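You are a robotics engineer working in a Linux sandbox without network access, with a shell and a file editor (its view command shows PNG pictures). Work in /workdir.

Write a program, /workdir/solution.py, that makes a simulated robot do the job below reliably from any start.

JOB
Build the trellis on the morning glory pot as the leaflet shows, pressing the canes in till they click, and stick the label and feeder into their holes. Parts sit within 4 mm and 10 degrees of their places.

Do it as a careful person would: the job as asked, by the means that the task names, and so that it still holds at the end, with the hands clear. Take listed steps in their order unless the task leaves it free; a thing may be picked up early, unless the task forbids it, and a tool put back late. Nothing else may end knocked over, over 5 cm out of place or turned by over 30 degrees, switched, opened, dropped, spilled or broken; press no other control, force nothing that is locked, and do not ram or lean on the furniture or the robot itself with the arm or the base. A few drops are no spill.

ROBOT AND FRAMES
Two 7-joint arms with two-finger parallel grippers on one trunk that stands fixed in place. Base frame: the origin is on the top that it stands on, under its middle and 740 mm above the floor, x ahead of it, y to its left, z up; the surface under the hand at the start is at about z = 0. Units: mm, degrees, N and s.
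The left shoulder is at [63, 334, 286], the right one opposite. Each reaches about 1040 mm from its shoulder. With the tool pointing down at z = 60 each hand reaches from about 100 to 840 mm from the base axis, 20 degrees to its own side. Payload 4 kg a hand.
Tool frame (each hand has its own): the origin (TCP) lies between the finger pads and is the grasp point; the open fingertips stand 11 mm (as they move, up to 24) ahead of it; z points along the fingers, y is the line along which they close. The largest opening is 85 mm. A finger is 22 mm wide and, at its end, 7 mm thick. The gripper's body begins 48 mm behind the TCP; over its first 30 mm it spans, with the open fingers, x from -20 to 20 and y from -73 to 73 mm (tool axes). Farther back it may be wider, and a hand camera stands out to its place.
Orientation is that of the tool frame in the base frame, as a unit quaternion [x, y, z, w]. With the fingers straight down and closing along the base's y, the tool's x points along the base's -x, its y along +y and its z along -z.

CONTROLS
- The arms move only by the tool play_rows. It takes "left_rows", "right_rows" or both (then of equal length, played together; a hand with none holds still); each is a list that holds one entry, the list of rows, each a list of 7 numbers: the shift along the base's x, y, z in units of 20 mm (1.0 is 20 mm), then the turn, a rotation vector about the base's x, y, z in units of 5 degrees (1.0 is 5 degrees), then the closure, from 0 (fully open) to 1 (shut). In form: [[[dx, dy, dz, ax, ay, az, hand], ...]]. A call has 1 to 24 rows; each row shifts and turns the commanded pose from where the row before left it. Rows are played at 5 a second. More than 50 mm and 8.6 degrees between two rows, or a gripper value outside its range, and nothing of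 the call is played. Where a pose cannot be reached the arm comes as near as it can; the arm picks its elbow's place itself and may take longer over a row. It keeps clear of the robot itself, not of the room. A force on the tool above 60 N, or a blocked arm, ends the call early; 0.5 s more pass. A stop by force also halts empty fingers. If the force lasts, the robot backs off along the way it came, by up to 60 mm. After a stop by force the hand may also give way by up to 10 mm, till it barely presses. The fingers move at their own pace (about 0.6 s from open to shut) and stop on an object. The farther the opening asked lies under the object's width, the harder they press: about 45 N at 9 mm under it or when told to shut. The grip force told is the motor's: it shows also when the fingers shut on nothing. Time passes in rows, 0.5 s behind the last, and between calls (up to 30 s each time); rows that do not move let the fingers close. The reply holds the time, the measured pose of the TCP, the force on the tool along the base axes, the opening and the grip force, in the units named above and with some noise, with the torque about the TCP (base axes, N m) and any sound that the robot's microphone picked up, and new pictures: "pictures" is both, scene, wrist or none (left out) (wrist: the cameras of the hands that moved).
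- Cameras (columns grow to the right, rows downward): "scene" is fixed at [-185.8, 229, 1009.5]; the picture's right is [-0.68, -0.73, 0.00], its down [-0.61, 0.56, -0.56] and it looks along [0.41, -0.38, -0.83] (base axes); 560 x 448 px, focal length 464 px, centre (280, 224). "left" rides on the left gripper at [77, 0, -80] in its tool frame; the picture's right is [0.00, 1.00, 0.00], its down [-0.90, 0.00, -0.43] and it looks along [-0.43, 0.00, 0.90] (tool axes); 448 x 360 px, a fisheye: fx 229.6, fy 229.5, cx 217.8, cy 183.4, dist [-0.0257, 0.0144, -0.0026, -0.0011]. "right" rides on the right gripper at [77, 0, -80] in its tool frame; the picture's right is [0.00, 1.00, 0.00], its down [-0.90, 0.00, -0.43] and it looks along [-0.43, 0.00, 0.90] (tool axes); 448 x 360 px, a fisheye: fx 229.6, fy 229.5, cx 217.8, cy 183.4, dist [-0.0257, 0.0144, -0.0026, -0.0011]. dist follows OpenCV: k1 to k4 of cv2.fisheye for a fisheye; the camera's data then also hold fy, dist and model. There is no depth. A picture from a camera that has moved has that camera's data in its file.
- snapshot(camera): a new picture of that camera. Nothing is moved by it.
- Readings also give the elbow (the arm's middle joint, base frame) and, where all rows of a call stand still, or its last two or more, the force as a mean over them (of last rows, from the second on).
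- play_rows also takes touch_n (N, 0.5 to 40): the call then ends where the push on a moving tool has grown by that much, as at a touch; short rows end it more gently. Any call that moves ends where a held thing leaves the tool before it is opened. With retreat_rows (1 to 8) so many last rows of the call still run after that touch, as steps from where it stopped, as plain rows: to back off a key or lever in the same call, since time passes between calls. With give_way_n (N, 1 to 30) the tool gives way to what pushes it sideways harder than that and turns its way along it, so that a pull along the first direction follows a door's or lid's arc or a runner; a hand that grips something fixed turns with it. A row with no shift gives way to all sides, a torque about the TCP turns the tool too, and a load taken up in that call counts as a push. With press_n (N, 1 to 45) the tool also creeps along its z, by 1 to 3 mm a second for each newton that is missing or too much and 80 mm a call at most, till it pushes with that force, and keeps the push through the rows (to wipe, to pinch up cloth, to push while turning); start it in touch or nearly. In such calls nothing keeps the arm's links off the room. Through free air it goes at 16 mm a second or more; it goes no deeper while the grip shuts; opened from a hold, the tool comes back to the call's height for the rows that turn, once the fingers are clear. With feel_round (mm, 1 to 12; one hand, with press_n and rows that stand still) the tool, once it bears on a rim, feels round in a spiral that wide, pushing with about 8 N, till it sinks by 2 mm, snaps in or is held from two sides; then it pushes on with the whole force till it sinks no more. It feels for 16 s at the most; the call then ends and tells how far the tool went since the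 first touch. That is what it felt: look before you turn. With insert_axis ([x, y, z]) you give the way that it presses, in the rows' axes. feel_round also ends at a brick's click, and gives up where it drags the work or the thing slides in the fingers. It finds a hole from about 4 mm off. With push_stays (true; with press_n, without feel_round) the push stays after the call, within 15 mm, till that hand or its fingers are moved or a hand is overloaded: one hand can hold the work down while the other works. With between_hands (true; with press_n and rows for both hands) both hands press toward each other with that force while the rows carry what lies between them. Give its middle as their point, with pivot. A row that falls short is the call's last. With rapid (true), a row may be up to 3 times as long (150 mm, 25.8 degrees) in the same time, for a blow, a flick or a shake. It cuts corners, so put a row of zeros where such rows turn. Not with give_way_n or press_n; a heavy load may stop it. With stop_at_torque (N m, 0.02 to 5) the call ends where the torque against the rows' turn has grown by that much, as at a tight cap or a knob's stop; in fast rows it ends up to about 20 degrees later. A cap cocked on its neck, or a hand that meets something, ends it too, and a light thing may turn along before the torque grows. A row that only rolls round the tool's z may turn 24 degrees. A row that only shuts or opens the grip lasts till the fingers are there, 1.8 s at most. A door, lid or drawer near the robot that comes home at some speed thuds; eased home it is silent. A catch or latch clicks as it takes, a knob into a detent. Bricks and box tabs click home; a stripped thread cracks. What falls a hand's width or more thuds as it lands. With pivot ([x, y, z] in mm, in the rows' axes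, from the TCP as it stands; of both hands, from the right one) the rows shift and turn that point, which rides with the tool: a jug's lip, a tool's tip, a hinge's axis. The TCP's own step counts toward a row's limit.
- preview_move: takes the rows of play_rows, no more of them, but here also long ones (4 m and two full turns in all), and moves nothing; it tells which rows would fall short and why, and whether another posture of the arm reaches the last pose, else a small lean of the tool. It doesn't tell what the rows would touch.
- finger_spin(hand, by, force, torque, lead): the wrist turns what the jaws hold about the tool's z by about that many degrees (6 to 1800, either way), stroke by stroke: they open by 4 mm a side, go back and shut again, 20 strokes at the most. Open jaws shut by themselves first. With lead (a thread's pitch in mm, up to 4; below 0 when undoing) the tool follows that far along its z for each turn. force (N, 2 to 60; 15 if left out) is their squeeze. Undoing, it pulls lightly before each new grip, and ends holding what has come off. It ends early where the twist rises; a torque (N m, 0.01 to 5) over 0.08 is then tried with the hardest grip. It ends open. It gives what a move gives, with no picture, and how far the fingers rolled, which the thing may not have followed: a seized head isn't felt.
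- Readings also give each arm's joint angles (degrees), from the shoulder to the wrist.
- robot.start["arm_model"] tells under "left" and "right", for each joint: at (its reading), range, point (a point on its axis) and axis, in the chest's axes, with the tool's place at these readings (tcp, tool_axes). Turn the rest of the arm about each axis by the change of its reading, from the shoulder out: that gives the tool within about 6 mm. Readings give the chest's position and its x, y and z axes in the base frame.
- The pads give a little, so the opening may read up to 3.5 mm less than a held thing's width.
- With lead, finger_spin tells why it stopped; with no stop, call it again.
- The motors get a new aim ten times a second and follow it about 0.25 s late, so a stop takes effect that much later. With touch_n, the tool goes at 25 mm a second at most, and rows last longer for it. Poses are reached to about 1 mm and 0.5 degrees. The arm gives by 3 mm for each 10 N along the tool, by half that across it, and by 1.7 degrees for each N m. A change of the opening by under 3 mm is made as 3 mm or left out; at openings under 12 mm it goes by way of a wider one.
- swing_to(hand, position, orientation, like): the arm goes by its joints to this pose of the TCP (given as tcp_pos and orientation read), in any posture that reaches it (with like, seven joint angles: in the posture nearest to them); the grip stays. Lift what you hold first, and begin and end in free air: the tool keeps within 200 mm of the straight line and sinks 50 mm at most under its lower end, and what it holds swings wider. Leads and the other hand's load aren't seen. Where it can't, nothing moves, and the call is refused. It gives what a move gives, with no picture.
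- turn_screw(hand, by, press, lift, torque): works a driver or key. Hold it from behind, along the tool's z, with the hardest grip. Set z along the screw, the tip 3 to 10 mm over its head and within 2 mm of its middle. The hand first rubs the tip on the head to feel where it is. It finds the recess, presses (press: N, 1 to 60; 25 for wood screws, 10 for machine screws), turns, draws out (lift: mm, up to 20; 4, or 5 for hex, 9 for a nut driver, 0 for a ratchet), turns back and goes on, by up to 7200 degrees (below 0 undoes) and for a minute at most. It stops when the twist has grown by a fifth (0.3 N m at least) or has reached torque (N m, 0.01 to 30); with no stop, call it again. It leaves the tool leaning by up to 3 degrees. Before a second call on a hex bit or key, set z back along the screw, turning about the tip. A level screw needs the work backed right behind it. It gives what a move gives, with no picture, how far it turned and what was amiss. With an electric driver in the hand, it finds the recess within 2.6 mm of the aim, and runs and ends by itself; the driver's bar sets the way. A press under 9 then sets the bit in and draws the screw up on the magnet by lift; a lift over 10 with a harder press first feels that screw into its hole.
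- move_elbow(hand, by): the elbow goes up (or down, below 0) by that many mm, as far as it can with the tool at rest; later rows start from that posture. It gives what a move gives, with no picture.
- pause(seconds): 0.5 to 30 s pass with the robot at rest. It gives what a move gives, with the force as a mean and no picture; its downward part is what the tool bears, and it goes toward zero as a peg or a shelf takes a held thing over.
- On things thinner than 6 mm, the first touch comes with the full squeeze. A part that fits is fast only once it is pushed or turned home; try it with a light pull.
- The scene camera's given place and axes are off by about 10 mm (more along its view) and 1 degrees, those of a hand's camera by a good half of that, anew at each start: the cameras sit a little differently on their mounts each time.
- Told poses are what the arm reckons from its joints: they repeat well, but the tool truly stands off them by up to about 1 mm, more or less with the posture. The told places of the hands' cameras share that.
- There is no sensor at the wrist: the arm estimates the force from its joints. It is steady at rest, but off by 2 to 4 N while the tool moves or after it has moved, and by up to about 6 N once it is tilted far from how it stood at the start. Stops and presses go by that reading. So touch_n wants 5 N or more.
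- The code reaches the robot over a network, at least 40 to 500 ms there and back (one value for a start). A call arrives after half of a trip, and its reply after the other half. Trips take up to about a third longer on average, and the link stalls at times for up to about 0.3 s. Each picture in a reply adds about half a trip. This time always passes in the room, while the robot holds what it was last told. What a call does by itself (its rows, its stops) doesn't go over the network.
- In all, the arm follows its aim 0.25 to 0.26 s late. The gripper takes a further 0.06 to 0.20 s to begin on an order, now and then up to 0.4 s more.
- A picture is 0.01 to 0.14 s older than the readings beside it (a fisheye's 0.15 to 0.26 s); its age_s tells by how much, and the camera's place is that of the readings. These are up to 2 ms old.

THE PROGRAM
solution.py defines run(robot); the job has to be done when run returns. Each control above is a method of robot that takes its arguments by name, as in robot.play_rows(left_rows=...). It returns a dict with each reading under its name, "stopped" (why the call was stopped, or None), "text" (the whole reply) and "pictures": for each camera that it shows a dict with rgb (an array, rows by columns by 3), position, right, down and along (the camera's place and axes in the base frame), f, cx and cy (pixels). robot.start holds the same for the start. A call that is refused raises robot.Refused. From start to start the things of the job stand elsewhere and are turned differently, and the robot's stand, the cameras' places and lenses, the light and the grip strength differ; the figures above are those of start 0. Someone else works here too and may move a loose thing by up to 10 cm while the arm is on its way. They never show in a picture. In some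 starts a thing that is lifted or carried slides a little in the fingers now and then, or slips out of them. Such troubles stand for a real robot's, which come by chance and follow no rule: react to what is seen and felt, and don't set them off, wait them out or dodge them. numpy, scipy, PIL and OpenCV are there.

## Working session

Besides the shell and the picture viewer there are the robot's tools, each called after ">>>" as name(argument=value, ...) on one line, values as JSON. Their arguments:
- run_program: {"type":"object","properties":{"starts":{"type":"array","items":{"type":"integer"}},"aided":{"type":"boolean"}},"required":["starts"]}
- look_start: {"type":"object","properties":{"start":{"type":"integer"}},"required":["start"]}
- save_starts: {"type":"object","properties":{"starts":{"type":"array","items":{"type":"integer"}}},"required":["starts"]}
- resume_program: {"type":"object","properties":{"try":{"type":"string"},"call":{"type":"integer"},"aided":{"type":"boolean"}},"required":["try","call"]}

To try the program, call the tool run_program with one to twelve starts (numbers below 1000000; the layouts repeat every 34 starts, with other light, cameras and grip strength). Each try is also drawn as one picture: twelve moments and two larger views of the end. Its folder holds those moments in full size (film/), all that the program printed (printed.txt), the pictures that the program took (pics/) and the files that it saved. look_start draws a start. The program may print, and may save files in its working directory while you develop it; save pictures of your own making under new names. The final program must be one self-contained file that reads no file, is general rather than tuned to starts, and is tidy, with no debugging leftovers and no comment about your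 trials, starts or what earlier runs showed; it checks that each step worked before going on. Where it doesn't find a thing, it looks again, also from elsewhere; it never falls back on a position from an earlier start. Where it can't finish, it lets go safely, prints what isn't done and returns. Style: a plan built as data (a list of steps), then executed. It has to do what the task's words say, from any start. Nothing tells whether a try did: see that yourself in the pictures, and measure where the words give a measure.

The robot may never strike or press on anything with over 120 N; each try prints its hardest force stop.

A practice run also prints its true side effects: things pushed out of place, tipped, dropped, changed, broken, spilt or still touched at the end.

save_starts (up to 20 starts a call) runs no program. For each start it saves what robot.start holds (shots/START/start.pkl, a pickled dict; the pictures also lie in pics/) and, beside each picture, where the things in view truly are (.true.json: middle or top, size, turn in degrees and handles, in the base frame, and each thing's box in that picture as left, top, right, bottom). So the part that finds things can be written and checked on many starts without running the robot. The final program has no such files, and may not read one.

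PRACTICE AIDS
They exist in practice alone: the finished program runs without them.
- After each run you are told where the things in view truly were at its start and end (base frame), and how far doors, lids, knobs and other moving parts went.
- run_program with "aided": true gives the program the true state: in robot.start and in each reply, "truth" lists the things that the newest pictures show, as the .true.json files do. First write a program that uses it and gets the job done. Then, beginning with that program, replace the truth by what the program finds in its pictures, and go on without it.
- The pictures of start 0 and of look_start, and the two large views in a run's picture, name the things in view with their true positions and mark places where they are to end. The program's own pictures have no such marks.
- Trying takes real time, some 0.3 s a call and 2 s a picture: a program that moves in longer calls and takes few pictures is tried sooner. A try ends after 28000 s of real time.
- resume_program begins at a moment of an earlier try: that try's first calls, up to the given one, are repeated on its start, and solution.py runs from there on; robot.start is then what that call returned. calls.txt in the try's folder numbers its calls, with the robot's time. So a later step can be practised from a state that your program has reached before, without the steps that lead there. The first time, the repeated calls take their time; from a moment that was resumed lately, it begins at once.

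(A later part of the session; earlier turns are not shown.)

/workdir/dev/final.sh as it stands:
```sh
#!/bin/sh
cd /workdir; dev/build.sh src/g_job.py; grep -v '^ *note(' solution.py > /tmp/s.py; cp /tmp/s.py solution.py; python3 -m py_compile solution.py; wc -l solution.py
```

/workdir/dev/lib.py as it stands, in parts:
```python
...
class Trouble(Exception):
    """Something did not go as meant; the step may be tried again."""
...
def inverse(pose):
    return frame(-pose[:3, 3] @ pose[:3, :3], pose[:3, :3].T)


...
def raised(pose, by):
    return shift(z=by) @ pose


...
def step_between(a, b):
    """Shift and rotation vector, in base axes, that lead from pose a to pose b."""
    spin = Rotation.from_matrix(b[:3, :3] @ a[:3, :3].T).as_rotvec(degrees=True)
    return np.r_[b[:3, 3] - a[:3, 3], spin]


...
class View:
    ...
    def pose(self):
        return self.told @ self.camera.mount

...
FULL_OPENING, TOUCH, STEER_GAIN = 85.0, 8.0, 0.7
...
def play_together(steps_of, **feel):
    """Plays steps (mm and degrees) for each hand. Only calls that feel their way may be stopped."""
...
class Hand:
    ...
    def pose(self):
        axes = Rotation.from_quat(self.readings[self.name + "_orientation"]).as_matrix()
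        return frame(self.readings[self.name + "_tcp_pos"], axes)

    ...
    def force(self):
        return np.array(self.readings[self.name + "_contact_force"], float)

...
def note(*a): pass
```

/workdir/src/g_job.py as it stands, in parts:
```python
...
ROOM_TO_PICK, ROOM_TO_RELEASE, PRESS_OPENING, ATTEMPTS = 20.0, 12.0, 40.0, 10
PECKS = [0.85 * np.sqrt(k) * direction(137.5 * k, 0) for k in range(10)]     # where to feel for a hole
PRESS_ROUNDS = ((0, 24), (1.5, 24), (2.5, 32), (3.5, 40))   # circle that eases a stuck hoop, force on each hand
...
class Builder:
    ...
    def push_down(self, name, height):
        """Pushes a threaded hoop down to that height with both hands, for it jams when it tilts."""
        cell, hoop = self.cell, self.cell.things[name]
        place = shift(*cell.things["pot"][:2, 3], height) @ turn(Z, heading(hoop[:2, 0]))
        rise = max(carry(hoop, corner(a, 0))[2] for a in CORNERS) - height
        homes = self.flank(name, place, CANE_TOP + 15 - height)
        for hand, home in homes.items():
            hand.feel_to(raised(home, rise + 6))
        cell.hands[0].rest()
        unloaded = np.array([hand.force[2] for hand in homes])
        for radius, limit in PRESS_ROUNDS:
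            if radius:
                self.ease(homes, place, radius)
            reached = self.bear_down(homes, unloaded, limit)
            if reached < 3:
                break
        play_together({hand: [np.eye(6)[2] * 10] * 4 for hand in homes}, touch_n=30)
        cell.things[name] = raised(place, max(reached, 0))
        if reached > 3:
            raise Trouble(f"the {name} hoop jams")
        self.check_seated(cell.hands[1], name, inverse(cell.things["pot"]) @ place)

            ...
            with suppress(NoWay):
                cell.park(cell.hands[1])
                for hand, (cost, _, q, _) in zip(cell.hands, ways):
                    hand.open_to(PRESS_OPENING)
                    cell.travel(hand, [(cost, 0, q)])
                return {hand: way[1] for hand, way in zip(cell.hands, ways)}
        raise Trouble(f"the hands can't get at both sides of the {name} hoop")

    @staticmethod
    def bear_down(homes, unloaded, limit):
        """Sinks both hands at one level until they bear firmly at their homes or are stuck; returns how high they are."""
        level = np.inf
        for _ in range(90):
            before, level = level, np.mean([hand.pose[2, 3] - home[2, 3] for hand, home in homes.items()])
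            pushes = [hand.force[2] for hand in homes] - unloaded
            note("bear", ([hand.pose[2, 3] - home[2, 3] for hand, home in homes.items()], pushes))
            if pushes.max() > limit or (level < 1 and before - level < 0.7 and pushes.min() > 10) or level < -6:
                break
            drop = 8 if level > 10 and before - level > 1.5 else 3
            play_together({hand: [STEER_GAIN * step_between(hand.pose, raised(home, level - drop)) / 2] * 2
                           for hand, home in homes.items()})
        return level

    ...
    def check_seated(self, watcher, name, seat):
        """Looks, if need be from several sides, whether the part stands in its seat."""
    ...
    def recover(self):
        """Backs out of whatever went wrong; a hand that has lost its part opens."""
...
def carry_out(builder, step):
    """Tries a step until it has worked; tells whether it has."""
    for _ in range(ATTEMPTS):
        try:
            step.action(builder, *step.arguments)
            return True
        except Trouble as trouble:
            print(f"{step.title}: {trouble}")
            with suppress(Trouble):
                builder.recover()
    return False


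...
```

```bash
cd /workdir; for s in 200 201 203 204 205 206 207 208 209 210; do echo "## $s: $(grep pairs runs/048_start$s/printed.txt | head -1 | cut -c9-30)"; awk '/^=== step 8/,/^=== step 9/' runs/048_start$s/printed.txt | grep -E "bear|seated" | tail -6 | sed -E 's/  bear//; s/.*seated.* at (\[[^]]*\]) err (\[[^]]*\]).*tilt/ => \1 \2 tilt/' | tr '\n' ';' | tr -s ' '; echo;  awk '/^=== step 10/,/^=== step 11/' runs/048_start$s/printed.txt | grep -E "bear|seated" | tail -6 | sed -E 's/  bear//; s/.*seated.* at (\[[^]]*\]) err (\[[^]]*\]).*tilt/ => \1 \2 tilt/' | tr '\n' ';' | tr -s ' '; echo; done; grep pairs runs/048_start202/printed.txt | cut -c1-60;  awk '/^=== step 5/,/^=== step 6/' runs/048_start208/printed.txt | tail -26 | cut -c1-220
```

```text
## 200: [(10, [15, 15]), (24, 
 [4.6 4.1] [ 8. 11.]; [2.8 2.8] [ 8. 11.]; [1.1 0.8] [ 8. 11.]; [-1.2 -1.2] [ 9. 10.]; [-1.2 -1.4] [13. 16.]; => [404.27 139.31 226.27] [-0.73 -0.69 0.27] tilt 0.1/0;
 [4.3 4.4] [13. 6.]; [2. 1.8] [13. 7.]; [0. 0.1] [13. 6.]; [-0.4 -0.3] [17. 9.]; [-0.5 -0.3] [21. 11.]; => [404.83 139.47 346.42] [-0.17 -0.53 0.42] tilt 0.2/0;
## 201: [(18, [15, 15]), (26, 
 [3.2 3. ] [11. 6.]; [1.3 0.9] [12. 5.]; [-0.7 -0.7] [12. 6.]; [-1.1 -1.4] [14. 9.]; [-1.2 -1.4] [18. 11.]; => [405.24 89.23 226.38] [ 0.24 -0.77 0.38] tilt 0.2/0;
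 [3.6 4.9] [10. 15.]; [2. 3.6] [11. 17.]; [0.9 1.4] [11. 17.]; [ 0.3 -0.4] [13. 19.]; [ 0. -0.6] [18. 21.]; => [404.92 89.36 346.09] [-0.08 -0.64 0.09] tilt 0.0/0;
## 203: [(10, [15, 15]), (37, 
 [4.5 4.3] [7. 6.]; [2.3 2.2] [7. 6.]; [ 0.3 -1.3] [6. 4.]; [-0.8 -1.3] [8. 8.]; [-1.1 -1.3] [11. 12.]; => [ 404.84 -209.86 226.49] [-0.16 0.14 0.49] tilt 0.1/0;
 [4.8 5.1] [8. 8.]; [2.8 4. ] [ 9. 10.]; [1.3 1.1] [9. 9.]; [ 0.1 -0.2] [ 8. 12.]; [ 0. -0.2] [11. 15.]; => [ 404.77 -209.58 346.04] [-0.23 0.42 0.04] tilt 0.3/0;
## 204: [(21, [30, 15]), (53, 
 [3.1 2.5] [16. 5.]; [1. 0.7] [16. 4.]; [-0.4 -0.6] [17. 5.]; [-0.8 -1.2] [20. 9.]; [-1.1 -1.4] [24. 12.]; => [ 306.64 -208.92 226.18] [0.64 0.08 0.18] tilt 0.2/0;
 [4. 5.4] [ 7. 12.]; [4.1 4.4] [10. 15.]; [2.6 2.1] [10. 16.]; [0.3 0.5] [10. 15.]; [ 0. -0.4] [12. 18.]; => [ 306.45 -208.51 346.16] [1.45 0.49 0.16] tilt 0.4/0;
## 205: [(11, [15, 15]), (20, 
 [6.5 6.6] [ 9. 17.]; [4.3 4.4] [10. 17.]; [1.7 1.9] [ 8. 17.]; [-0.8 -0.8] [ 7. 17.]; [-1.2 -1.2] [10. 20.]; => [355.22 90.97 226.22] [0.22 0.97 0.22] tilt 0.1/0;
 [3.6 5.8] [ 5. 14.]; [2.1 3.3] [ 8. 15.]; [0.6 0.6] [ 9. 16.]; [-0.2 -0.2] [ 9. 19.]; [-0.2 -0.2] [16. 22.]; => [355.31 91.08 345.92] [ 0.31 1.08 -0.08] tilt 0.1/0;
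## 206: [(10, [15, 15]), (37, 
 [4.1 4. ] [16. 6.]; [1.9 2.1] [15. 7.]; [-0.2 -0.3] [16. 6.]; [-0.8 -0.9] [17. 8.]; [-1.2 -1.4] [21. 13.]; => [ 405.62 -209.8 226.45] [0.62 0.2 0.45] tilt 0.1/0;
 [2.3 4.5] [5. 8.]; [2.6 2.9] [ 6. 10.]; [0.6 0.9] [ 6. 10.]; [-0.2 -0.3] [ 7. 14.]; [-0.2 -0.3] [10. 17.]; => [ 405.74 -209.4 346.57] [0.74 0.6 0.57] tilt 0.2/0;
## 207: [(29, [75, 0])]
 [11.2 9.9] [10. 12.]; [5.9 5.2] [10. 14.]; [3. 3.3] [11. 12.]; [ 0.2 -0.5] [11. 12.]; [-0. -0.6] [11. 15.]; => [ 404.47 -610.46 227.34] [-0.53 -0.46 0.34] tilt 0.5/1;
 [4.8 2.4] [14. 6.]; [2. 1.3] [13. 7.]; [0.8 0.5] [14. 9.]; [-0. -0.1] [15. 11.]; [-0.1 -0.2] [17. 13.]; => [ 404.58 -610.33 346.34] [-0.42 -0.33 0.34] tilt 0.2/0;
## 208: [(30, [60, 0])]
 [4.4 4.8] [ 6. 15.]; [1.2 0.8] [ 6. 13.]; [0.8 0. ] [ 7. 16.]; [ 0.4 -0.3] [ 9. 18.]; [ 0. -0.9] [10. 19.]; => [ 402.36 -609.95 226.92] [-0.64 0.05 -0.08] tilt 0.3/0;
 [4.2 3.8] [ 8. 20.]; [2.4 2. ] [ 7. 21.]; [0.8 0.3] [ 7. 22.]; [ 0. -0.4] [ 9. 23.]; [ 0. -0.4] [11. 26.]; => [ 402.35 -609.64 345.99] [-0.65 0.36 -0.01] tilt 0.6/0;
## 209: [(11, [15, 15]), (19, 
 [-0.4 0. ] [-0. 0.]; [-0.9 -1.1] [1. 2.]; [-1.1 -1.2] [7. 6.]; [-0.9 -1.2] [14. 8.]; [-1.1 -1.3] [17. 12.]; => [404.94 90.15 225.86] [-0.06 0.15 -0.14] tilt 0.5/0;
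 [4. 5.8] [4. 7.]; [3.2 4. ] [5. 9.]; [1.3 1.5] [ 4. 10.]; [0.1 0. ] [ 6. 11.]; [-0.2 -0.3] [11. 15.]; => [405.12 90.34 346.74] [0.12 0.34 0.74] tilt 0.1/0;
## 210: [(10, [15, 15]), (38, 
 [2.5 2.6] [8. 2.]; [0.2 0.5] [8. 0.]; [-1.2 -1.1] [7. 3.]; [-1.4 -1.2] [11. 8.]; [-1.2 -1.2] [13. 12.]; => [ 405.55 -209.43 226.75] [0.55 0.57 0.75] tilt 0.1/0;
 [3.3 3.8] [ 4. 13.]; [1.2 1.4] [ 4. 14.]; [ 0. -0.1] [ 6. 16.]; [ 0. -0.2] [ 8. 20.]; [ 0. -0.2] [10. 24.]; => [ 405.7 -209.3 346.85] [ 0.7 -0.3 0.85] tilt 0.2/0;
  pairs [(10, [15, 15]), (21, [0, 15]), (45, [45, 30]), (49,
  pairs [(10, [0, 15]), (20, [0, 15]), (25, [0, 15]), (28, [
   #304 t660.1 play_ r  p[325.4, -686.8, 334.9] F[0.1, -0.8, 2.0] w10.5/53.6 
   #305 t661.0 play_ r  p[325.4, -686.8, 331.4] F[0.0, -1.2, 1.4] w10.5/53.8 
   #306 t662.0 play_ r  p[325.8, -685.7, 329.7] F[-0.3, -0.8, 0.9] w10.5/53.6 
   #308 t665.8 play_ r {'touch_n': 8.0} p[325.9, -685.8, 324.1] F[-0.6, 0.8, 2.3] w10.5/54.0 ['stopped in row 9 (right hand): the force on the tool changed by as much as was asked; the commanded pose now l']
   #309 t667.5 play_ r {'touch_n': 8.0} p[325.7, -685.9, 324.1] F[-0.2, 0.7, 2.2] w10.5/53.4 ['stopped in row 4 (right hand): the force on the tool changed by as much as was asked; the commanded pose now l']
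   #310 t668.7 play_ r  p[325.7, -686.2, 331.4] F[0.2, 0.6, 0.6] w10.5/53.8 
   #311 t669.9 play_ r  p[325.0, -685.7, 337.6] F[0.1, -0.1, 0.4] w10.5/53.6 
   #312 t671.0 play_ r  p[324.9, -685.8, 335.0] F[0.2, -0.2, 0.5] w10.5/54.1 
   #313 t671.9 play_ r  p[324.7, -685.8, 331.6] F[0.5, -1.0, 0.0] w10.5/53.2 
   #314 t672.9 play_ r  p[325.4, -686.3, 329.3] F[0.6, 0.5, 0.2] w10.5/53.8 
   #316 t676.7 play_ r {'touch_n': 8.0} p[325.2, -686.1, 323.9] F[0.3, -0.5, 1.1] w10.5/53.1 ['stopped in row 8 (right hand): the force on the tool changed by as much as was asked; the commanded pose now l']
   #317 t678.4 play_ r {'touch_n': 8.0} p[325.5, -685.7, 324.2] F[0.8, -0.3, -0.1] w10.5/53.5 ['stopped in row 5 (right hand): the force on the tool changed by as much as was asked; the commanded pose now l']
   #318 t679.6 play_ r  p[325.5, -686.2, 331.5] F[-0.1, -0.1, -0.7] w10.5/53.6 
   #319 t680.8 play_ r  p[325.0, -688.3, 337.4] F[-0.2, 1.5, -0.5] w10.5/53.4 
   #320 t681.9 play_ r  p[326.3, -687.1, 334.3] F[-0.3, 0.2, 0.8] w10.5/53.2 
   #321 t682.9 play_ r  p[325.5, -687.8, 331.6] F[0.1, -0.2, 0.5] w10.5/53.8 
   #322 t683.9 play_ r  p[325.8, -688.3, 329.7] F[-0.2, 0.5, 0.7] w10.5/54.1 
   #324 t687.9 play_ r {'touch_n': 8.0} p[325.7, -688.3, 315.3] F[-0.1, 0.9, 1.0] w10.5/53.4 
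   #325 t689.7 play_ r {'touch_n': 8.0} p[325.5, -688.1, 295.5] F[-0.9, 0.4, 7.6] w10.5/53.8 
   #326 t691.0 play_ r  p[325.5, -688.1, 295.3] F[-1.1, 0.8, 11.8] w10.5/53.8 
   #327 t692.4 play_ r  p[325.4, -688.1, 295.3] F[-1.2, 0.9, 14.0] w10.5/53.4 
   #328 t693.8 play_ r  p[325.3, -687.8, 293.8] F[-2.7, 2.5, 16.9] w10.5/53.6 ['heard: snap']
   #329 t694.8 play_ r  p[325.9, -686.8, 294.2] F[-0.9, 2.2, 2.6] w10.5/53.4 
   #330 t696.0 play_ r  p[325.9, -688.0, 293.2] F[-0.1, -0.4, 0.5] w22.5/0.0 
   #331 t697.9 play_ r  p[274.1, -704.0, 337.7] F[-1.5, 0.4, -0.6] w22.5/0.0 
=== step 6 at call 331: press cane 4 into its socket
```

```bash
cd /workdir; python3 - <<'EOF'
p='src/g_job.py'; s=open(p).read()
old=s[s.index('            reached = self.bear_down(homes, unloaded, limit)'):s.index('        self.check_seated(cell.hands[1], name, inverse(cell.things["pot"]) @ place)')]
new='''            reached = self.bear_down(homes, unloaded, limit)
            if reached < 1.5:
                break
        cell.things[name] = raised(place, max(reached, 0))
        self.lift_off(homes, reached + 35)
        if reached > 2.5:
            raise Trouble(f"the {name} hoop jams")
'''
s=s.replace(old,new)
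old=s[s.index('        level = np.inf\n        for _ in range(90):'):s.index('    @staticmethod\n    def ease')]
new='''        levels = [np.inf, np.inf]
        for _ in range(90):
            level = np.mean([hand.pose[2, 3] - home[2, 3] for hand, home in homes.items()])
            pushes, near = [hand.force[2] for hand in homes] - unloaded, level < 3
            note("bear", ([hand.pose[2, 3] - home[2, 3] for hand, home in homes.items()], pushes))
            if pushes.max() > limit + 8 * near or (near and levels[-2] - level < 0.5 and pushes.min() > 10) or level < -6:
                break
            drop = 8 if level > 10 and levels[-1] - level > 1.5 else 3
            levels.append(level)
            play_together({hand: [STEER_GAIN * step_between(hand.pose, raised(home, level - drop)) / 2] * 2
                           for hand, home in homes.items()})
        return level

    @staticmethod
    def lift_off(homes, height):
        """Lifts both hands off a hoop. The robot may take that for a held part leaving the fingers, and stop."""
        for _ in range(3):
            with suppress(Trouble):
                play_together({hand: [step_between(hand.aim, raised(home, height)) / 4] * 4 for hand, home in homes.items()}, touch_n=30)
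                return

'''
s=s.replace(old,new)
s=s.replace('''        except Trouble as trouble:
            print(f"{step.title}: {trouble}")
            with suppress(Trouble):
                builder.recover()''','''        except SETBACKS as trouble:
            print(f"{step.title}: {trouble}")
            with suppress(*SETBACKS):
                builder.recover()''')
s=s.replace('''PECKS = [''','''SETBACKS = (Trouble, LookupError, ValueError, cv2.error)    # the last three come of pictures that fit nothing
PECKS = [''')
open(p,'w').write(s)
EOF
diff src_old6/g_job.py src/g_job.py | head -70; awk '/^=== step 1 /,/^=== step 2/' runs/048_start202/printed.txt | cut -c1-190 | sed -n 8,70p
```

```text
4a5
> SETBACKS = (Trouble, LookupError, ValueError, cv2.error)    # the last three come of pictures that fit nothing
357c358
<             if reached < 3:
---
>             if reached < 1.5:
359d359
<         play_together({hand: [np.eye(6)[2] * 10] * 4 for hand in homes}, touch_n=30)
361c361,362
<         if reached > 3:
---
>         self.lift_off(homes, reached + 35)
>         if reached > 2.5:
391c392
<         level = np.inf
---
>         levels = [np.inf, np.inf]
393,394c394,395
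<             before, level = level, np.mean([hand.pose[2, 3] - home[2, 3] for hand, home in homes.items()])
<             pushes = [hand.force[2] for hand in homes] - unloaded
---
>             level = np.mean([hand.pose[2, 3] - home[2, 3] for hand, home in homes.items()])
>             pushes, near = [hand.force[2] for hand in homes] - unloaded, level < 3
396c397
<             if pushes.max() > limit or (level < 1 and before - level < 0.7 and pushes.min() > 10) or level < -6:
---
>             if pushes.max() > limit + 8 * near or (near and levels[-2] - level < 0.5 and pushes.min() > 10) or level < -6:
398c399,400
<             drop = 8 if level > 10 and before - level > 1.5 else 3
---
>             drop = 8 if level > 10 and levels[-1] - level > 1.5 else 3
>             levels.append(level)
403a406,413
>     def lift_off(homes, height):
>         """Lifts both hands off a hoop. The robot may take that for a held part leaving the fingers, and stop."""
>         for _ in range(3):
>             with suppress(Trouble):
>                 play_together({hand: [step_between(hand.aim, raised(home, height)) / 4] * 4 for hand, home in homes.items()}, touch_n=30)
>                 return
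> 
>     @staticmethod
500c510
<         except Trouble as trouble:
---
>         except SETBACKS as trouble:
502c512
<             with suppress(Trouble):
---
>             with suppress(*SETBACKS):
  fit4 refine label sup .96/.85 v96 moved [-3.72 -0.27  0.64  0.11  1.49  0.74] at [574.38  -6.82  51.08] err [-1.62 -0.82  0.08] yaw 37.2/-53.0 tilt 1.3/0
   #56 t132.5 play_ l  p[570.4, -0.1, 124.6] F[0.4, 0.8, 0.2] w22.7/0.1 
   #57 t133.2 play_ l  p[570.6, -0.1, 125.1] F[0.4, 0.8, 0.1] w22.7/0.1 
   #58 t135.2 play_ l {'touch_n': 8.0} p[570.8, -0.2, 90.1] F[1.4, 1.9, 0.3] w22.7/0.0 
   #59 t136.2 play_ l  p[570.8, -0.2, 90.3] F[1.4, 2.0, 0.6] w3.2/44.1 
   #60 t137.7 play_ l  p[570.6, -0.2, 130.3] F[3.2, 1.2, -0.6] w3.2/44.8 
   #61 t139.1 play_ l  p[570.3, -0.6, 210.3] F[1.9, 0.4, 0.5] w3.2/44.5 
   #64 t145.8 swing l  p[151.1, -85.7, 272.2] F[0.6, 0.3, 1.3] w0.0/39.5 ['heard: thud', 'stopped (left hand): the held thing left the tool; the commanded pose is now the measured one']
stick the label into its slot: the left arm was stopped: stopped (left hand): the held thing left the tool; the commanded pose is now the measured one
--- trouble64
   #66 t147.8 play_ l  p[149.8, -86.3, 272.4] F[1.7, -0.3, 1.2] w22.7/0.1 
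   #73 snap right
   #74 t167.2 play_ r  p[163.1, -79.7, 133.8] F[-0.3, 0.0, 0.7] w31.7/0.1 
   #75 t167.9 play_ r  p[163.2, -79.7, 133.8] F[-0.3, 0.1, 0.7] w31.7/0.1 
   #76 t168.7 play_ r  p[163.2, -79.7, 133.8] F[-0.3, 0.0, 0.7] w31.7/0.2 
   #77 t169.5 play_ r  p[163.1, -79.7, 133.8] F[-0.4, 0.0, 0.7] w31.7/0.0 
   #80 t175.2 play_ l  p[224.7, 616.1, 539.8] F[-1.9, 2.0, 2.0] w32.0/0.0 
   #85 t189.2 play_ l {'touch_n': 8.0} p[127.1, -126.5, 72.6] F[1.8, 1.0, 0.0] w32.0/0.0 
   #87 snap left
  fit5 refine label sup .86/.86 v127 moved [-0.46 -0.1  -0.6  -0.03  0.47 -1.22] at [ 140.13 -121.93    0.66] err [-0.87  0.07 -1.34] yaw 111.4/-71.0 tilt 90.0/90
  fit6 refine label sup .86/.86 v127 moved [-0.46 -0.1  -0.6  -0.03  0.47 -1.22] at [ 140.13 -121.93    0.66] err [-0.87  0.07 -1.34] yaw 111.4/-71.0 tilt 90.0/90
   #88 t191.3 play_ l  p[126.1, -126.9, 57.6] F[0.9, 1.3, -0.3] w32.0/0.1 
   #89 t192.1 play_ l  p[126.2, -126.9, 57.8] F[1.0, 1.3, -0.3] w32.0/0.1 
   #90 t194.2 play_ l {'touch_n': 8.0} p[126.2, -126.7, 23.5] F[1.0, 0.2, 3.4] w32.0/0.0 
   #91 t195.4 play_ l  p[126.3, -126.8, 24.4] F[1.9, -1.1, 4.8] w12.2/49.8 
   #92 t197.2 play_ l  p[126.5, -126.6, 62.2] F[1.7, 1.7, -0.7] w12.2/49.1 
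   #93 t198.5 play_ l  p[126.2, -126.2, 142.9] F[1.6, 0.8, -0.3] w12.2/50.3 
   #100 snap right
   #106 snap right
  fit51 measure pot sup .98/.94 v242 moved [-0.07 -0.    0.18  0.   -0.   -0.  ] at [404.04  90.37 106.5 ] err [-0.96  0.37  0.5 ] yaw 0.1/-90.0 tilt 0.0/0
  fit51 measure label sup .97/.61 v100 moved [ 0.03  0.09  0.07  0.01  0.05 -0.05] at [440.47 -98.6  302.52] err [0.47 1.4  0.52] yaw 90.4/-180.0 tilt 2.1/2
   #107 t241.2 play_ r  p[371.8, -60.0, 417.9] F[-0.3, -0.1, -0.9] w22.7/0.1 
   #109 t248.6 play_ r {'touch_n': 8.0} p[434.3, -100.4, 391.8] F[-1.1, -1.3, 0.4] w22.7/0.1 
   #110 t249.6 play_ r  p[434.1, -100.7, 376.6] F[-0.6, -0.9, 0.7] w22.7/0.1 
   #111 t250.4 play_ r  p[433.9, -100.8, 377.0] F[-0.7, -1.0, 0.6] w22.7/0.1 
   #112 t252.3 play_ r {'touch_n': 8.0} p[434.5, -101.4, 341.3] F[-1.4, -0.5, 0.3] w22.7/0.2 
   #113 t253.5 play_ r  p[434.2, -100.6, 342.4] F[-1.2, -1.3, -0.2] w3.2/44.8 
   #114 t254.6 play_ l  p[439.7, -76.0, 289.8] F[2.5, 3.6, 2.4] w23.7/0.1 
   #115 t256.2 play_ l  p[439.5, -5.9, 290.0] F[4.0, 5.1, 3.2] w23.7/0.0 
stick the label into its slot: the right hand has no free way
--- trouble119
   #122 t270.9 play_ r  p[434.2, -100.9, 346.0] F[-1.5, -0.8, -1.3] w3.2/45.1 
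   #123 t276.2 play_ r {'touch_n': 8.0} p[434.4, -101.5, 461.8] F[-0.8, -0.3, -1.1] w3.2/44.9 
   #128 snap left
   #131 snap left
  fit63 measure pot sup .75/.35 v73 moved [-0.01 -0.01 -0.29  0.    0.   -0.  ] at [405.48  90.09 105.34] err [ 0.48  0.09 -0.66] yaw -0.2/-90.0 tilt 0.0/0
  fit63 measure label sup .98/.97 v120 moved [ 0.06 -0.08 -3.95 -0.06 -0.02  0.21] at [440.25 -99.84 300.35] err [-0.75  0.16  1.35] yaw 91.2/-180.0 tilt 0.6/0
stick the label into its slot: no hand can both pick and fit the label
--- trouble131
   #140 t314.1 play_ r {'touch_n': 8.0} p[363.3, 114.7, 206.8] F[0.6, -0.2, 1.1] w3.2/44.8 
   #141 t315.4 play_ l  p[225.5, 615.2, 540.2] F[-1.6, 2.7, 0.7] w85.1/0.0 
   #146 snap left
   #154 snap left
   #156 snap right
  fit70 present pot sup .89/.88/.85 v627 moved [ 0.11  0.41  0.05  0.   -0.    0.06] at [404.97  89.98 106.05] err [-0.03 -0.02  0.05] yaw -0.0/-90.0 tilt 0.0/0
  fit72 measure pot sup .90/.88/.85 v628 moved [ 0.02 -0.02  0.01  0.   -0.    0.01] at [404.93  90.03 106.15] err [-0.07  0.03  0.15] yaw -0.0/-90.0 tilt 0.0/0
  fit72 measure label sup .94/.84/.54 v132 moved [ 0.03 -0.02 -0.05  0.   -0.04 -0.08] at [363.49 109.21 161.54] err [-0.51  0.21  0.54] yaw -0.8/89.0 tilt 0.2/0
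   #157 t347.9 play_ r  p[362.7, 115.9, 201.8] F[-0.2, 0.0, 0.6] w3.2/44.4 
   #158 t348.6 play_ r  p[363.0, 115.3, 199.4] F[-0.4, 0.4, 1.0] w3.2/44.6 
   #159 t349.4 play_ r  p[363.1, 115.7, 197.0] F[-0.5, 0.0, 1.3] w3.2/45.0 
   #160 t350.1 play_ r  p[363.0, 115.7, 195.2] F[-0.2, 0.0, 1.0] w3.2/45.0 
   #162 t353.7 play_ r {'touch_n': 8.0} p[362.8, 115.2, 180.7] F[0.4, 0.0, 1.2] w3.2/44.7 
   #163 t355.3 play_ r {'touch_n': 8.0} p[362.9, 115.0, 160.3] F[-0.2, -0.2, 5.9] w3.2/44.7 
```

>>> run_program(starts=[211,212,213,214,215,216,217,218,219,220,221,222], aided=true)

```text
start 211: the program ran to its end; ended at 1090 s after 556 calls; force stops 0; side effects: none; picture: runs/049_start211/film.png
truly, at the start (base frame, mm): yellow hoop middle [343.0, -454.0, 6.0], turned -71.0 degrees; red hoop middle [558.0, -565.0, 6.0], turned -45.0 degrees; plant label middle [622.0, -222.0, 51.0], turned -104.0 degrees; plant feeder middle [607.0, -282.0, 62.0], turned -104.0 degrees; green cane middle [183.0, 88.0, 17.0], turned 152.0 degrees; green cane middle [220.0, 68.0, 17.0], turned -28.0 degrees; green cane middle [259.0, 47.0, 17.0], turned -28.0 degrees; green cane middle [298.0, 27.0, 17.0], turned -28.0 degrees; trellis leaflet middle [560.0, 172.0, 133.0], turned -96.0 degrees; morning glory pot middle [405.0, -210.0, 106.0], turned -90.0 degrees; cane rest middle [239.0, 55.0, 8.0], turned -118.0 degrees; label block middle [615.0, -251.0, 18.0], turned -104.0 degrees
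truly, at the end (base frame, mm): yellow hoop middle [405.0, -210.0, 226.0], turned -90.0 degrees; red hoop middle [405.0, -210.0, 346.0], turned 90.0 degrees; plant label middle [363.0, -190.0, 115.0], turned -90.0 degrees; plant feeder middle [381.0, -245.0, 126.0], turned -168.0 degrees; green cane middle [339.0, -144.0, 223.0], turned -121.0 degrees; green cane middle [339.0, -276.0, 223.0], turned 90.0 degrees; green cane middle [471.0, -143.0, 223.0], turned -75.0 degrees; green cane middle [472.0, -276.0, 223.0], turned 87.0 degrees
                                                                                                                                                                                                                                                                                                                                                                                                                                                                                                                                                                                                                                                                                                                                                                                                                                                                                                                                                                                                                                                                                                                                                                                                                                                                                                                                                                                                                                                                                                                                                                                                                                                                                                                                                                                                                                                                                                                            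                                                                                                                                                                                                                                                                                                                                                                                                                                                                                                                                                                                                                                
RESULT DONE real 1449s cpu 76s mem 185

start 212: the program ran to its end; ended at 997 s after 529 calls; force stops 0; side effects: none; picture: runs/049_start212/film.png
truly, at the start (base frame, mm): yellow hoop middle [279.0, -160.0, 6.0], turned -67.0 degrees; red hoop middle [569.0, -300.0, 6.0], turned 165.0 degrees; plant label middle [566.0, -62.0, 51.0], turned -93.0 degrees; plant feeder middle [563.0, -123.0, 62.0], turned -93.0 degrees; green cane middle [241.0, 399.0, 17.0], turned -157.0 degrees; green cane middle [279.0, 415.0, 17.0], turned 23.0 degrees; green cane middle [320.0, 432.0, 17.0], turned 23.0 degrees; green cane middle [361.0, 449.0, 17.0], turned 23.0 degrees; trellis leaflet middle [553.0, 435.0, 133.0], turned -90.0 degrees; morning glory pot middle [405.0, 90.0, 106.0], turned -90.0 degrees; cane rest middle [302.0, 422.0, 8.0], turned -67.0 degrees; label block middle [565.0, -92.0, 18.0], turned -93.0 degrees
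truly, at the end (base frame, mm): yellow hoop middle [405.0, 90.0, 226.0], turned -179.0 degrees; red hoop middle [405.0, 90.0, 346.0], turned -90.0 degrees; plant label middle [363.0, 110.0, 115.0], turned -90.0 degrees; plant feeder middle [381.0, 54.0, 126.0], turned -158.0 degrees; green cane middle [339.0, 156.0, 223.0], turned -83.0 degrees; green cane middle [339.0, 23.0, 223.0], turned 131.0 degrees; green cane middle [472.0, 24.0, 223.0], turned -92.0 degrees; green cane middle [471.0, 157.0, 223.0], turned -74.0 degrees
                                                                                                                                                                                                                                                                                                                                                                                                                                                                                                                                                                                                                                                                                                                                                                                                                                                                                                                                                                                                                                                                                                                                                                                                                                                                                                                                                                                                                                                                                                                                                                                                                                                                                                                                                                                                                                                                                                                                      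                                                                                                                                                                                                                                                                                                                                                                                                                                                                                                                                                                                                                      
RESULT DONE real 1359s cpu 84s mem 184

start 213: the program ran to its end; ended at 1055 s after 592 calls; force stops 0; side effects: none; picture: runs/049_start213/film.png
truly, at the start (base frame, mm): yellow hoop middle [146.0, -654.0, 6.0], turned -46.0 degrees; red hoop middle [584.0, -800.0, 6.0], turned 26.0 degrees; plant label middle [483.0, -557.0, 51.0], turned -77.0 degrees; plant feeder middle [497.0, -617.0, 62.0], turned -77.0 degrees; green cane middle [151.0, -176.0, 17.0], turned -172.0 degrees; green cane middle [193.0, -171.0, 17.0], turned 8.0 degrees; green cane middle [237.0, -165.0, 17.0], turned 8.0 degrees; green cane middle [280.0, -159.0, 17.0], turned 8.0 degrees; trellis leaflet middle [600.0, -79.0, 133.0], turned -85.0 degrees; morning glory pot middle [405.0, -410.0, 106.0], turned -90.0 degrees; label block middle [490.0, -586.0, 18.0], turned -77.0 degrees
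truly, at the end (base frame, mm): yellow hoop middle [405.0, -410.0, 226.0], turned -90.0 degrees; red hoop middle [405.0, -410.0, 346.0], turned 180.0 degrees; plant label middle [363.0, -389.0, 115.0], turned -90.0 degrees; plant feeder middle [381.0, -445.0, 126.0], turned -7.0 degrees; green cane middle [339.0, -476.0, 223.0], turned 63.0 degrees; green cane middle [471.0, -477.0, 223.0], turned 72.0 degrees; green cane middle [472.0, -344.0, 223.0], turned -61.0 degrees; green cane middle [339.0, -343.0, 223.0], turned -91.0 degrees
                                                                                                                                                                                                                                                                                                                                                                                                                                                                                                                                                                                                                                                                                                                                                                                                                                                                                                                                                                                                                                                                                                                                                                                                                                                                                                                                                                                                                                                                                                                                                                                                                                                                                                                                                                                                                                                                                                                              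                                                                                                                                                                                                                                                                                                                                                                                                                                                                                                                                                                                                                              
RESULT DONE real 1424s cpu 84s mem 192

start 214: the program ran to its end; ended at 1092 s after 546 calls; force stops 0; side effects: none; picture: runs/049_start214/film.png
truly, at the start (base frame, mm): yellow hoop middle [178.0, -75.0, 6.0], turned -176.0 degrees; red hoop middle [506.0, -337.0, 6.0], turned -87.0 degrees; plant label middle [440.0, -116.0, 51.0], turned -71.0 degrees; plant feeder middle [459.0, -175.0, 62.0], turned -71.0 degrees; green cane middle [245.0, 379.0, 17.0], turned -166.0 degrees; green cane middle [286.0, 390.0, 17.0], turned 14.0 degrees; green cane middle [329.0, 400.0, 17.0], turned 14.0 degrees; green cane middle [371.0, 411.0, 17.0], turned 14.0 degrees; trellis leaflet middle [543.0, 462.0, 133.0], turned -85.0 degrees; morning glory pot middle [405.0, 90.0, 106.0], turned -90.0 degrees; label block middle [450.0, -145.0, 18.0], turned -71.0 degrees; cane rest middle [309.0, 393.0, 8.0], turned -76.0 degrees
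truly, at the end (base frame, mm): yellow hoop middle [405.0, 90.0, 226.0], turned 0.0 degrees; red hoop middle [405.0, 90.0, 346.0], turned 90.0 degrees; plant label middle [362.0, 110.0, 115.0], turned -90.0 degrees; plant feeder middle [381.0, 54.0, 126.0], turned -124.0 degrees; green cane middle [472.0, 24.0, 223.0], turned 94.0 degrees; green cane middle [338.0, 156.0, 223.0], turned -54.0 degrees; green cane middle [339.0, 23.0, 223.0], turned 134.0 degrees; green cane middle [471.0, 157.0, 223.0], turned -61.0 degrees
                                                                                                                                                                                                                                                                                                                                                                                                                                                                                                                                                                                                                                                                                                                                                                                                                                                                                                                                                                                                                                                                                                                                                                                                                                                                                                                                                                                                                                                                                                                                                                                                                                                                                                                                                                                                                                                                                                                                           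                                                                                                                                                                                                                                                                                                                                                                                                                                                                                                                                                                                                                 
RESULT DONE real 1454s cpu 86s mem 184

start 215: the program ran to its end; ended at 1268 s after 610 calls; force stops 0; side effects: none; picture: runs/049_start215/film.png
truly, at the start (base frame, mm): yellow hoop middle [225.0, -110.0, 6.0], turned -78.0 degrees; red hoop middle [547.0, -172.0, 6.0], turned 111.0 degrees; plant label middle [624.0, 103.0, 51.0], turned -128.0 degrees; plant feeder middle [585.0, 54.0, 62.0], turned -128.0 degrees; green cane middle [240.0, 392.0, 17.0], turned 176.0 degrees; green cane middle [282.0, 389.0, 17.0], turned -4.0 degrees; green cane middle [326.0, 386.0, 17.0], turned -4.0 degrees; green cane middle [370.0, 383.0, 17.0], turned -4.0 degrees; trellis leaflet middle [559.0, 521.0, 133.0], turned -100.0 degrees; morning glory pot middle [405.0, 140.0, 106.0], turned -90.0 degrees; label block middle [605.0, 79.0, 18.0], turned -128.0 degrees; cane rest middle [304.0, 385.0, 8.0], turned -94.0 degrees
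truly, at the end (base frame, mm): yellow hoop middle [405.0, 140.0, 226.0], turned -90.0 degrees; red hoop middle [405.0, 140.0, 346.0], turned 0.0 degrees; plant label middle [363.0, 160.0, 115.0], turned 90.0 degrees; plant feeder middle [381.0, 103.0, 126.0], turned 168.0 degrees; green cane middle [471.0, 207.0, 223.0], turned -54.0 degrees; green cane middle [472.0, 74.0, 223.0], turned 105.0 degrees; green cane middle [339.0, 73.0, 223.0], turned 120.0 degrees; green cane middle [338.0, 206.0, 223.0], turned -91.0 degrees
                                                                                                                                                                                                                                                                                                                                                                                                                                                                                                                                                                                                                                                                                                                                                                                                                                                                                                                                                                                                                                                                                                                                                                                                                                                                                                                                                                                                                                                                                                                                                                                                                                                                                                                                                                                                                                                                                                                                        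                                                                                                                                                                                                                                                                                                                                                                                                                                                                                                                                                                                                                    
RESULT DONE real 1620s cpu 87s mem 184

start 216: the program ran to its end; ended at 1202 s after 567 calls; force stops 0; side effects: none; picture: runs/049_start216/film.png
truly, at the start (base frame, mm): yellow hoop middle [301.0, -103.0, 6.0], turned -79.0 degrees; red hoop middle [581.0, -192.0, 6.0], turned -21.0 degrees; plant label middle [581.0, 50.0, 51.0], turned -107.0 degrees; plant feeder middle [563.0, -9.0, 62.0], turned -107.0 degrees; green cane middle [234.0, 399.0, 17.0], turned 179.0 degrees; green cane middle [276.0, 399.0, 17.0], turned -1.0 degrees; green cane middle [320.0, 398.0, 17.0], turned -1.0 degrees; green cane middle [364.0, 397.0, 17.0], turned -1.0 degrees; morning glory pot middle [405.0, 140.0, 106.0], turned -90.0 degrees; trellis leaflet middle [638.0, 501.0, 133.0], turned -91.0 degrees; label block middle [572.0, 21.0, 18.0], turned -107.0 degrees; cane rest middle [299.0, 396.0, 8.0], turned -91.0 degrees
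truly, at the end (base frame, mm): yellow hoop middle [406.0, 140.0, 226.0], turned 0.0 degrees; red hoop middle [405.0, 140.0, 346.0], turned 90.0 degrees; plant label middle [363.0, 161.0, 115.0], turned -89.0 degrees; plant feeder middle [382.0, 104.0, 126.0], turned -165.0 degrees; green cane middle [338.0, 206.0, 223.0], turned -85.0 degrees; green cane middle [339.0, 73.0, 223.0], turned 119.0 degrees; green cane middle [471.0, 207.0, 223.0], turned -46.0 degrees; green cane middle [472.0, 74.0, 223.0], turned -78.0 degrees
                                                                                                                                                                                                                                                                                                                                                                                                                                                                                                                                                                                                                                                                                                                                                                                                                                                                                                                                                                                                                                                                                                                                                                                                                                                                                                                                                                                                                                                                                                                                                                                                                                                                                                                                                                                                                                                                                                                                       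                                                                                                                                                                                                                                                                                                                                                                                                                                                                                                                                                                                                                     
RESULT DONE real 1552s cpu 87s mem 185

start 217: the program ran to its end; ended at 996 s after 568 calls; force stops 0; side effects: none; picture: runs/049_start217/film.png
truly, at the start (base frame, mm): yellow hoop middle [186.0, -587.0, 6.0], turned -45.0 degrees; red hoop middle [458.0, -621.0, 6.0], turned -84.0 degrees; plant label middle [436.0, -397.0, 51.0], turned -84.0 degrees; plant feeder middle [442.0, -459.0, 62.0], turned -84.0 degrees; green cane middle [140.0, 72.0, 17.0], turned 167.0 degrees; green cane middle [181.0, 63.0, 17.0], turned -13.0 degrees; green cane middle [224.0, 53.0, 17.0], turned -13.0 degrees; green cane middle [267.0, 44.0, 17.0], turned -13.0 degrees; label block middle [439.0, -427.0, 18.0], turned -84.0 degrees; trellis leaflet middle [572.0, 93.0, 133.0], turned -94.0 degrees; morning glory pot middle [355.0, -260.0, 106.0], turned -90.0 degrees
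truly, at the end (base frame, mm): yellow hoop middle [355.0, -259.0, 226.0], turned -88.0 degrees; red hoop middle [355.0, -259.0, 346.0], turned 2.0 degrees; plant label middle [312.0, -240.0, 115.0], turned -87.0 degrees; plant feeder middle [333.0, -296.0, 126.0], turned -102.0 degrees; green cane middle [287.0, -195.0, 223.0], turned -95.0 degrees; green cane middle [424.0, -324.0, 223.0], turned -90.0 degrees; green cane middle [420.0, -191.0, 223.0], turned -74.0 degrees; green cane middle [291.0, -328.0, 223.0], turned 92.0 degrees
                                                                                                                                                                                                                                                                                                                                                                                                                                                                                                                                                                                                                                                                                                                                                                                                                                                                                                                                                                                                                                                                                                                                                                                                                                                                                                                                                                                                                                                                                                                                                                                                                                                                                                                                                                                                                                                                                                                             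                                                                                                                                                                                                                                                                                                                                                                                                                                                                                                                                                                                                                               
RESULT DONE real 1379s cpu 77s mem 184

start 218: the program ran to its end; ended at 986 s after 531 calls; force stops 0; side effects: none; picture: runs/049_start218/film.png
truly, at the start (base frame, mm): yellow hoop middle [262.0, -157.0, 6.0], turned -175.0 degrees; red hoop middle [558.0, -264.0, 6.0], turned 79.0 degrees; plant label middle [579.0, -8.0, 51.0], turned -117.0 degrees; plant feeder middle [551.0, -63.0, 62.0], turned -117.0 degrees; green cane middle [242.0, 365.0, 17.0], turned 170.0 degrees; green cane middle [284.0, 358.0, 17.0], turned -10.0 degrees; green cane middle [327.0, 350.0, 17.0], turned -10.0 degrees; green cane middle [371.0, 343.0, 17.0], turned -10.0 degrees; morning glory pot middle [405.0, 90.0, 106.0], turned -90.0 degrees; trellis leaflet middle [562.0, 476.0, 133.0], turned -84.0 degrees; label block middle [566.0, -35.0, 18.0], turned -117.0 degrees; cane rest middle [306.0, 351.0, 8.0], turned -100.0 degrees
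truly, at the end (base frame, mm): yellow hoop middle [405.0, 90.0, 226.0], turned -179.0 degrees; red hoop middle [405.0, 90.0, 346.0], turned -180.0 degrees; plant label middle [363.0, 109.0, 115.0], turned -90.0 degrees; plant feeder middle [381.0, 54.0, 126.0], turned -1.0 degrees; green cane middle [339.0, 23.0, 223.0], turned 91.0 degrees; green cane middle [471.0, 157.0, 223.0], turned -45.0 degrees; green cane middle [338.0, 156.0, 223.0], turned -57.0 degrees; green cane middle [472.0, 24.0, 223.0], turned 117.0 degrees
                                                                                                                                                                                                                                                                                                                                                                                                                                                                                                                                                                                                                                                                                                                                                                                                                                                                                                                                                                                                                                                                                                                                                                                                                                                                                                                                                                                                                                                                                                                                                                                                                                                                                                                                                                                                                                                                                                                                        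                                                                                                                                                                                                                                                                                                                                                                                                                                                                                                                                                                                                                    
RESULT DONE real 1339s cpu 83s mem 184

start 219: the program ran to its end; ended at 945 s after 548 calls; force stops 0; side effects: none; picture: runs/049_start219/film.png
truly, at the start (base frame, mm): yellow hoop middle [352.0, -209.0, 6.0], turned 90.0 degrees; red hoop middle [611.0, -295.0, 6.0], turned -103.0 degrees; plant label middle [603.0, 56.0, 51.0], turned -93.0 degrees; plant feeder middle [599.0, -6.0, 62.0], turned -93.0 degrees; green cane middle [174.0, 375.0, 17.0], turned 174.0 degrees; green cane middle [216.0, 370.0, 17.0], turned -6.0 degrees; green cane middle [259.0, 366.0, 17.0], turned -6.0 degrees; green cane middle [303.0, 361.0, 17.0], turned -6.0 degrees; morning glory pot middle [405.0, 90.0, 106.0], turned -90.0 degrees; trellis leaflet middle [581.0, 490.0, 133.0], turned -86.0 degrees; cane rest middle [238.0, 365.0, 8.0], turned -96.0 degrees; label block middle [601.0, 26.0, 18.0], turned -93.0 degrees
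truly, at the end (base frame, mm): yellow hoop middle [407.0, 89.0, 226.0], turned -92.0 degrees; red hoop middle [407.0, 90.0, 346.0], turned -1.0 degrees; plant label middle [366.0, 111.0, 115.0], turned -91.0 degrees; plant feeder middle [382.0, 54.0, 126.0], turned -127.0 degrees; green cane middle [475.0, 154.0, 223.0], turned -72.0 degrees; green cane middle [342.0, 158.0, 223.0], turned -75.0 degrees; green cane middle [339.0, 25.0, 223.0], turned 120.0 degrees; green cane middle [472.0, 22.0, 223.0], turned 115.0 degrees
                                                                                                                                                                                                                                                                                                                                                                                                                                                                                                                                                                                                                                                                                                                                                                                                                                                                                                                                                                                                                                                                                                                                                                                                                                                                                                                                                                                                                                                                                                                                                                                                                                                                                                                                                                                                                                                                                                                                        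                                                                                                                                                                                                                                                                                                                                                                                                                                                                                                                                                                                                                    
RESULT DONE real 1301s cpu 78s mem 185

start 220: the program ran to its end; ended at 1108 s after 611 calls; force stops 0; side effects: none; picture: runs/049_start220/film.png
truly, at the start (base frame, mm): yellow hoop middle [242.0, -122.0, 6.0], turned 95.0 degrees; red hoop middle [542.0, -221.0, 6.0], turned -152.0 degrees; plant label middle [560.0, 145.0, 51.0], turned -89.0 degrees; plant feeder middle [561.0, 83.0, 62.0], turned -89.0 degrees; green cane middle [202.0, 403.0, 17.0], turned 177.0 degrees; green cane middle [244.0, 401.0, 17.0], turned -3.0 degrees; green cane middle [288.0, 399.0, 17.0], turned -3.0 degrees; green cane middle [332.0, 397.0, 17.0], turned -3.0 degrees; morning glory pot middle [405.0, 140.0, 106.0], turned -90.0 degrees; trellis leaflet middle [540.0, 468.0, 133.0], turned -89.0 degrees; label block middle [561.0, 115.0, 18.0], turned -89.0 degrees; cane rest middle [267.0, 397.0, 8.0], turned -93.0 degrees
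truly, at the end (base frame, mm): yellow hoop middle [405.0, 141.0, 226.0], turned 90.0 degrees; red hoop middle [405.0, 141.0, 346.0], turned -179.0 degrees; plant label middle [363.0, 160.0, 115.0], turned 90.0 degrees; plant feeder middle [381.0, 105.0, 126.0], turned -178.0 degrees; green cane middle [338.0, 207.0, 223.0], turned -72.0 degrees; green cane middle [339.0, 74.0, 223.0], turned 121.0 degrees; green cane middle [471.0, 208.0, 223.0], turned -39.0 degrees; green cane middle [472.0, 75.0, 223.0], turned -53.0 degrees
                                                                                                                                                                                                                                                                                                                                                                                                                                                                                                                                                                                                                                                                                                                                                                                                                                                                                                                                                                                                                                                                                                                                                                                                                                                                                                                                                                                                                                                                                                                                                                                                                                                                                                                                                                                                                                                                                                                                     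                                                                                                                                                                                                                                                                                                                                                                                                                                                                                                                                                                                                                       
RESULT DONE real 1474s cpu 88s mem 186

start 221: the program ran to its end; ended at 1085 s after 575 calls; force stops 0; side effects: none; picture: runs/049_start221/film.png
truly, at the start (base frame, mm): yellow hoop middle [223.0, -510.0, 6.0], turned 86.0 degrees; red hoop middle [551.0, -532.0, 6.0], turned -72.0 degrees; plant label middle [611.0, -301.0, 51.0], turned -76.0 degrees; plant feeder middle [626.0, -360.0, 62.0], turned -76.0 degrees; green cane middle [155.0, 86.0, 17.0], turned 168.0 degrees; green cane middle [197.0, 77.0, 17.0], turned -12.0 degrees; green cane middle [240.0, 68.0, 17.0], turned -12.0 degrees; green cane middle [283.0, 59.0, 17.0], turned -12.0 degrees; trellis leaflet middle [563.0, 118.0, 133.0], turned -82.0 degrees; morning glory pot middle [405.0, -210.0, 106.0], turned -90.0 degrees; label block middle [618.0, -330.0, 18.0], turned -76.0 degrees
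truly, at the end (base frame, mm): yellow hoop middle [405.0, -210.0, 226.0], turned 1.0 degrees; red hoop middle [405.0, -210.0, 346.0], turned 0.0 degrees; plant label middle [363.0, -190.0, 115.0], turned -89.0 degrees; plant feeder middle [381.0, -247.0, 126.0], turned -156.0 degrees; green cane middle [338.0, -144.0, 223.0], turned -86.0 degrees; green cane middle [471.0, -143.0, 223.0], turned -94.0 degrees; green cane middle [472.0, -276.0, 223.0], turned -93.0 degrees; green cane middle [339.0, -277.0, 223.0], turned 90.0 degrees
                                                                                                                                                                                                                                                                                                                                                                                                                                                                                                                                                                                                                                                                                                                                                                                                                                                                                                                                                                                                                                                                                                                                                                                                                                                                                                                                                                                                                                                                                                                                                                                                                                                                                                                                                                                                                                                                                                                               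                                                                                                                                                                                                                                                                                                                                                                                                                                                                                                                                                                                                                             
RESULT DONE real 1465s cpu 77s mem 185

start 222: the program ran to its end; ended at 948 s after 541 calls; force stops 0; side effects: none; picture: runs/049_start222/film.png
truly, at the start (base frame, mm): yellow hoop middle [337.0, -178.0, 6.0], turned 0.0 degrees; red hoop middle [604.0, -223.0, 6.0], turned -52.0 degrees; plant label middle [591.0, 44.0, 51.0], turned -89.0 degrees; plant feeder middle [592.0, -18.0, 62.0], turned -89.0 degrees; green cane middle [304.0, 456.0, 17.0], turned 160.0 degrees; green cane middle [344.0, 441.0, 17.0], turned -20.0 degrees; green cane middle [385.0, 427.0, 17.0], turned -20.0 degrees; green cane middle [426.0, 412.0, 17.0], turned -20.0 degrees; trellis leaflet middle [616.0, 479.0, 133.0], turned -92.0 degrees; cane rest middle [364.0, 431.0, 8.0], turned -110.0 degrees; morning glory pot middle [405.0, 90.0, 106.0], turned -90.0 degrees; label block middle [591.0, 14.0, 18.0], turned -89.0 degrees
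truly, at the end (base frame, mm): yellow hoop middle [405.0, 90.0, 226.0], turned -91.0 degrees; red hoop middle [405.0, 90.0, 346.0], turned 0.0 degrees; plant label middle [364.0, 110.0, 115.0], turned -90.0 degrees; plant feeder middle [383.0, 56.0, 126.0], turned -93.0 degrees; green cane middle [339.0, 157.0, 223.0], turned -89.0 degrees; green cane middle [339.0, 24.0, 223.0], turned 135.0 degrees; green cane middle [472.0, 156.0, 223.0], turned -76.0 degrees; green cane middle [472.0, 23.0, 223.0], turned -77.0 degrees
                                                                                                                                                                                                                                                                                                                                                                                                                                                                                                                                                                                                                                                                                                                                                                                                                                                                                                                                                                                                                                                                                                                                                                                                                                                                                                                                                                                                                                                                                                                                                                                                                                                                                                                                                                                                                                                                                                                                          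                                                                                                                                                                                                                                                                                                                                                                                                                                                                                                                                                                                                                  
RESULT DONE real 1297s cpu 80s mem 186
```

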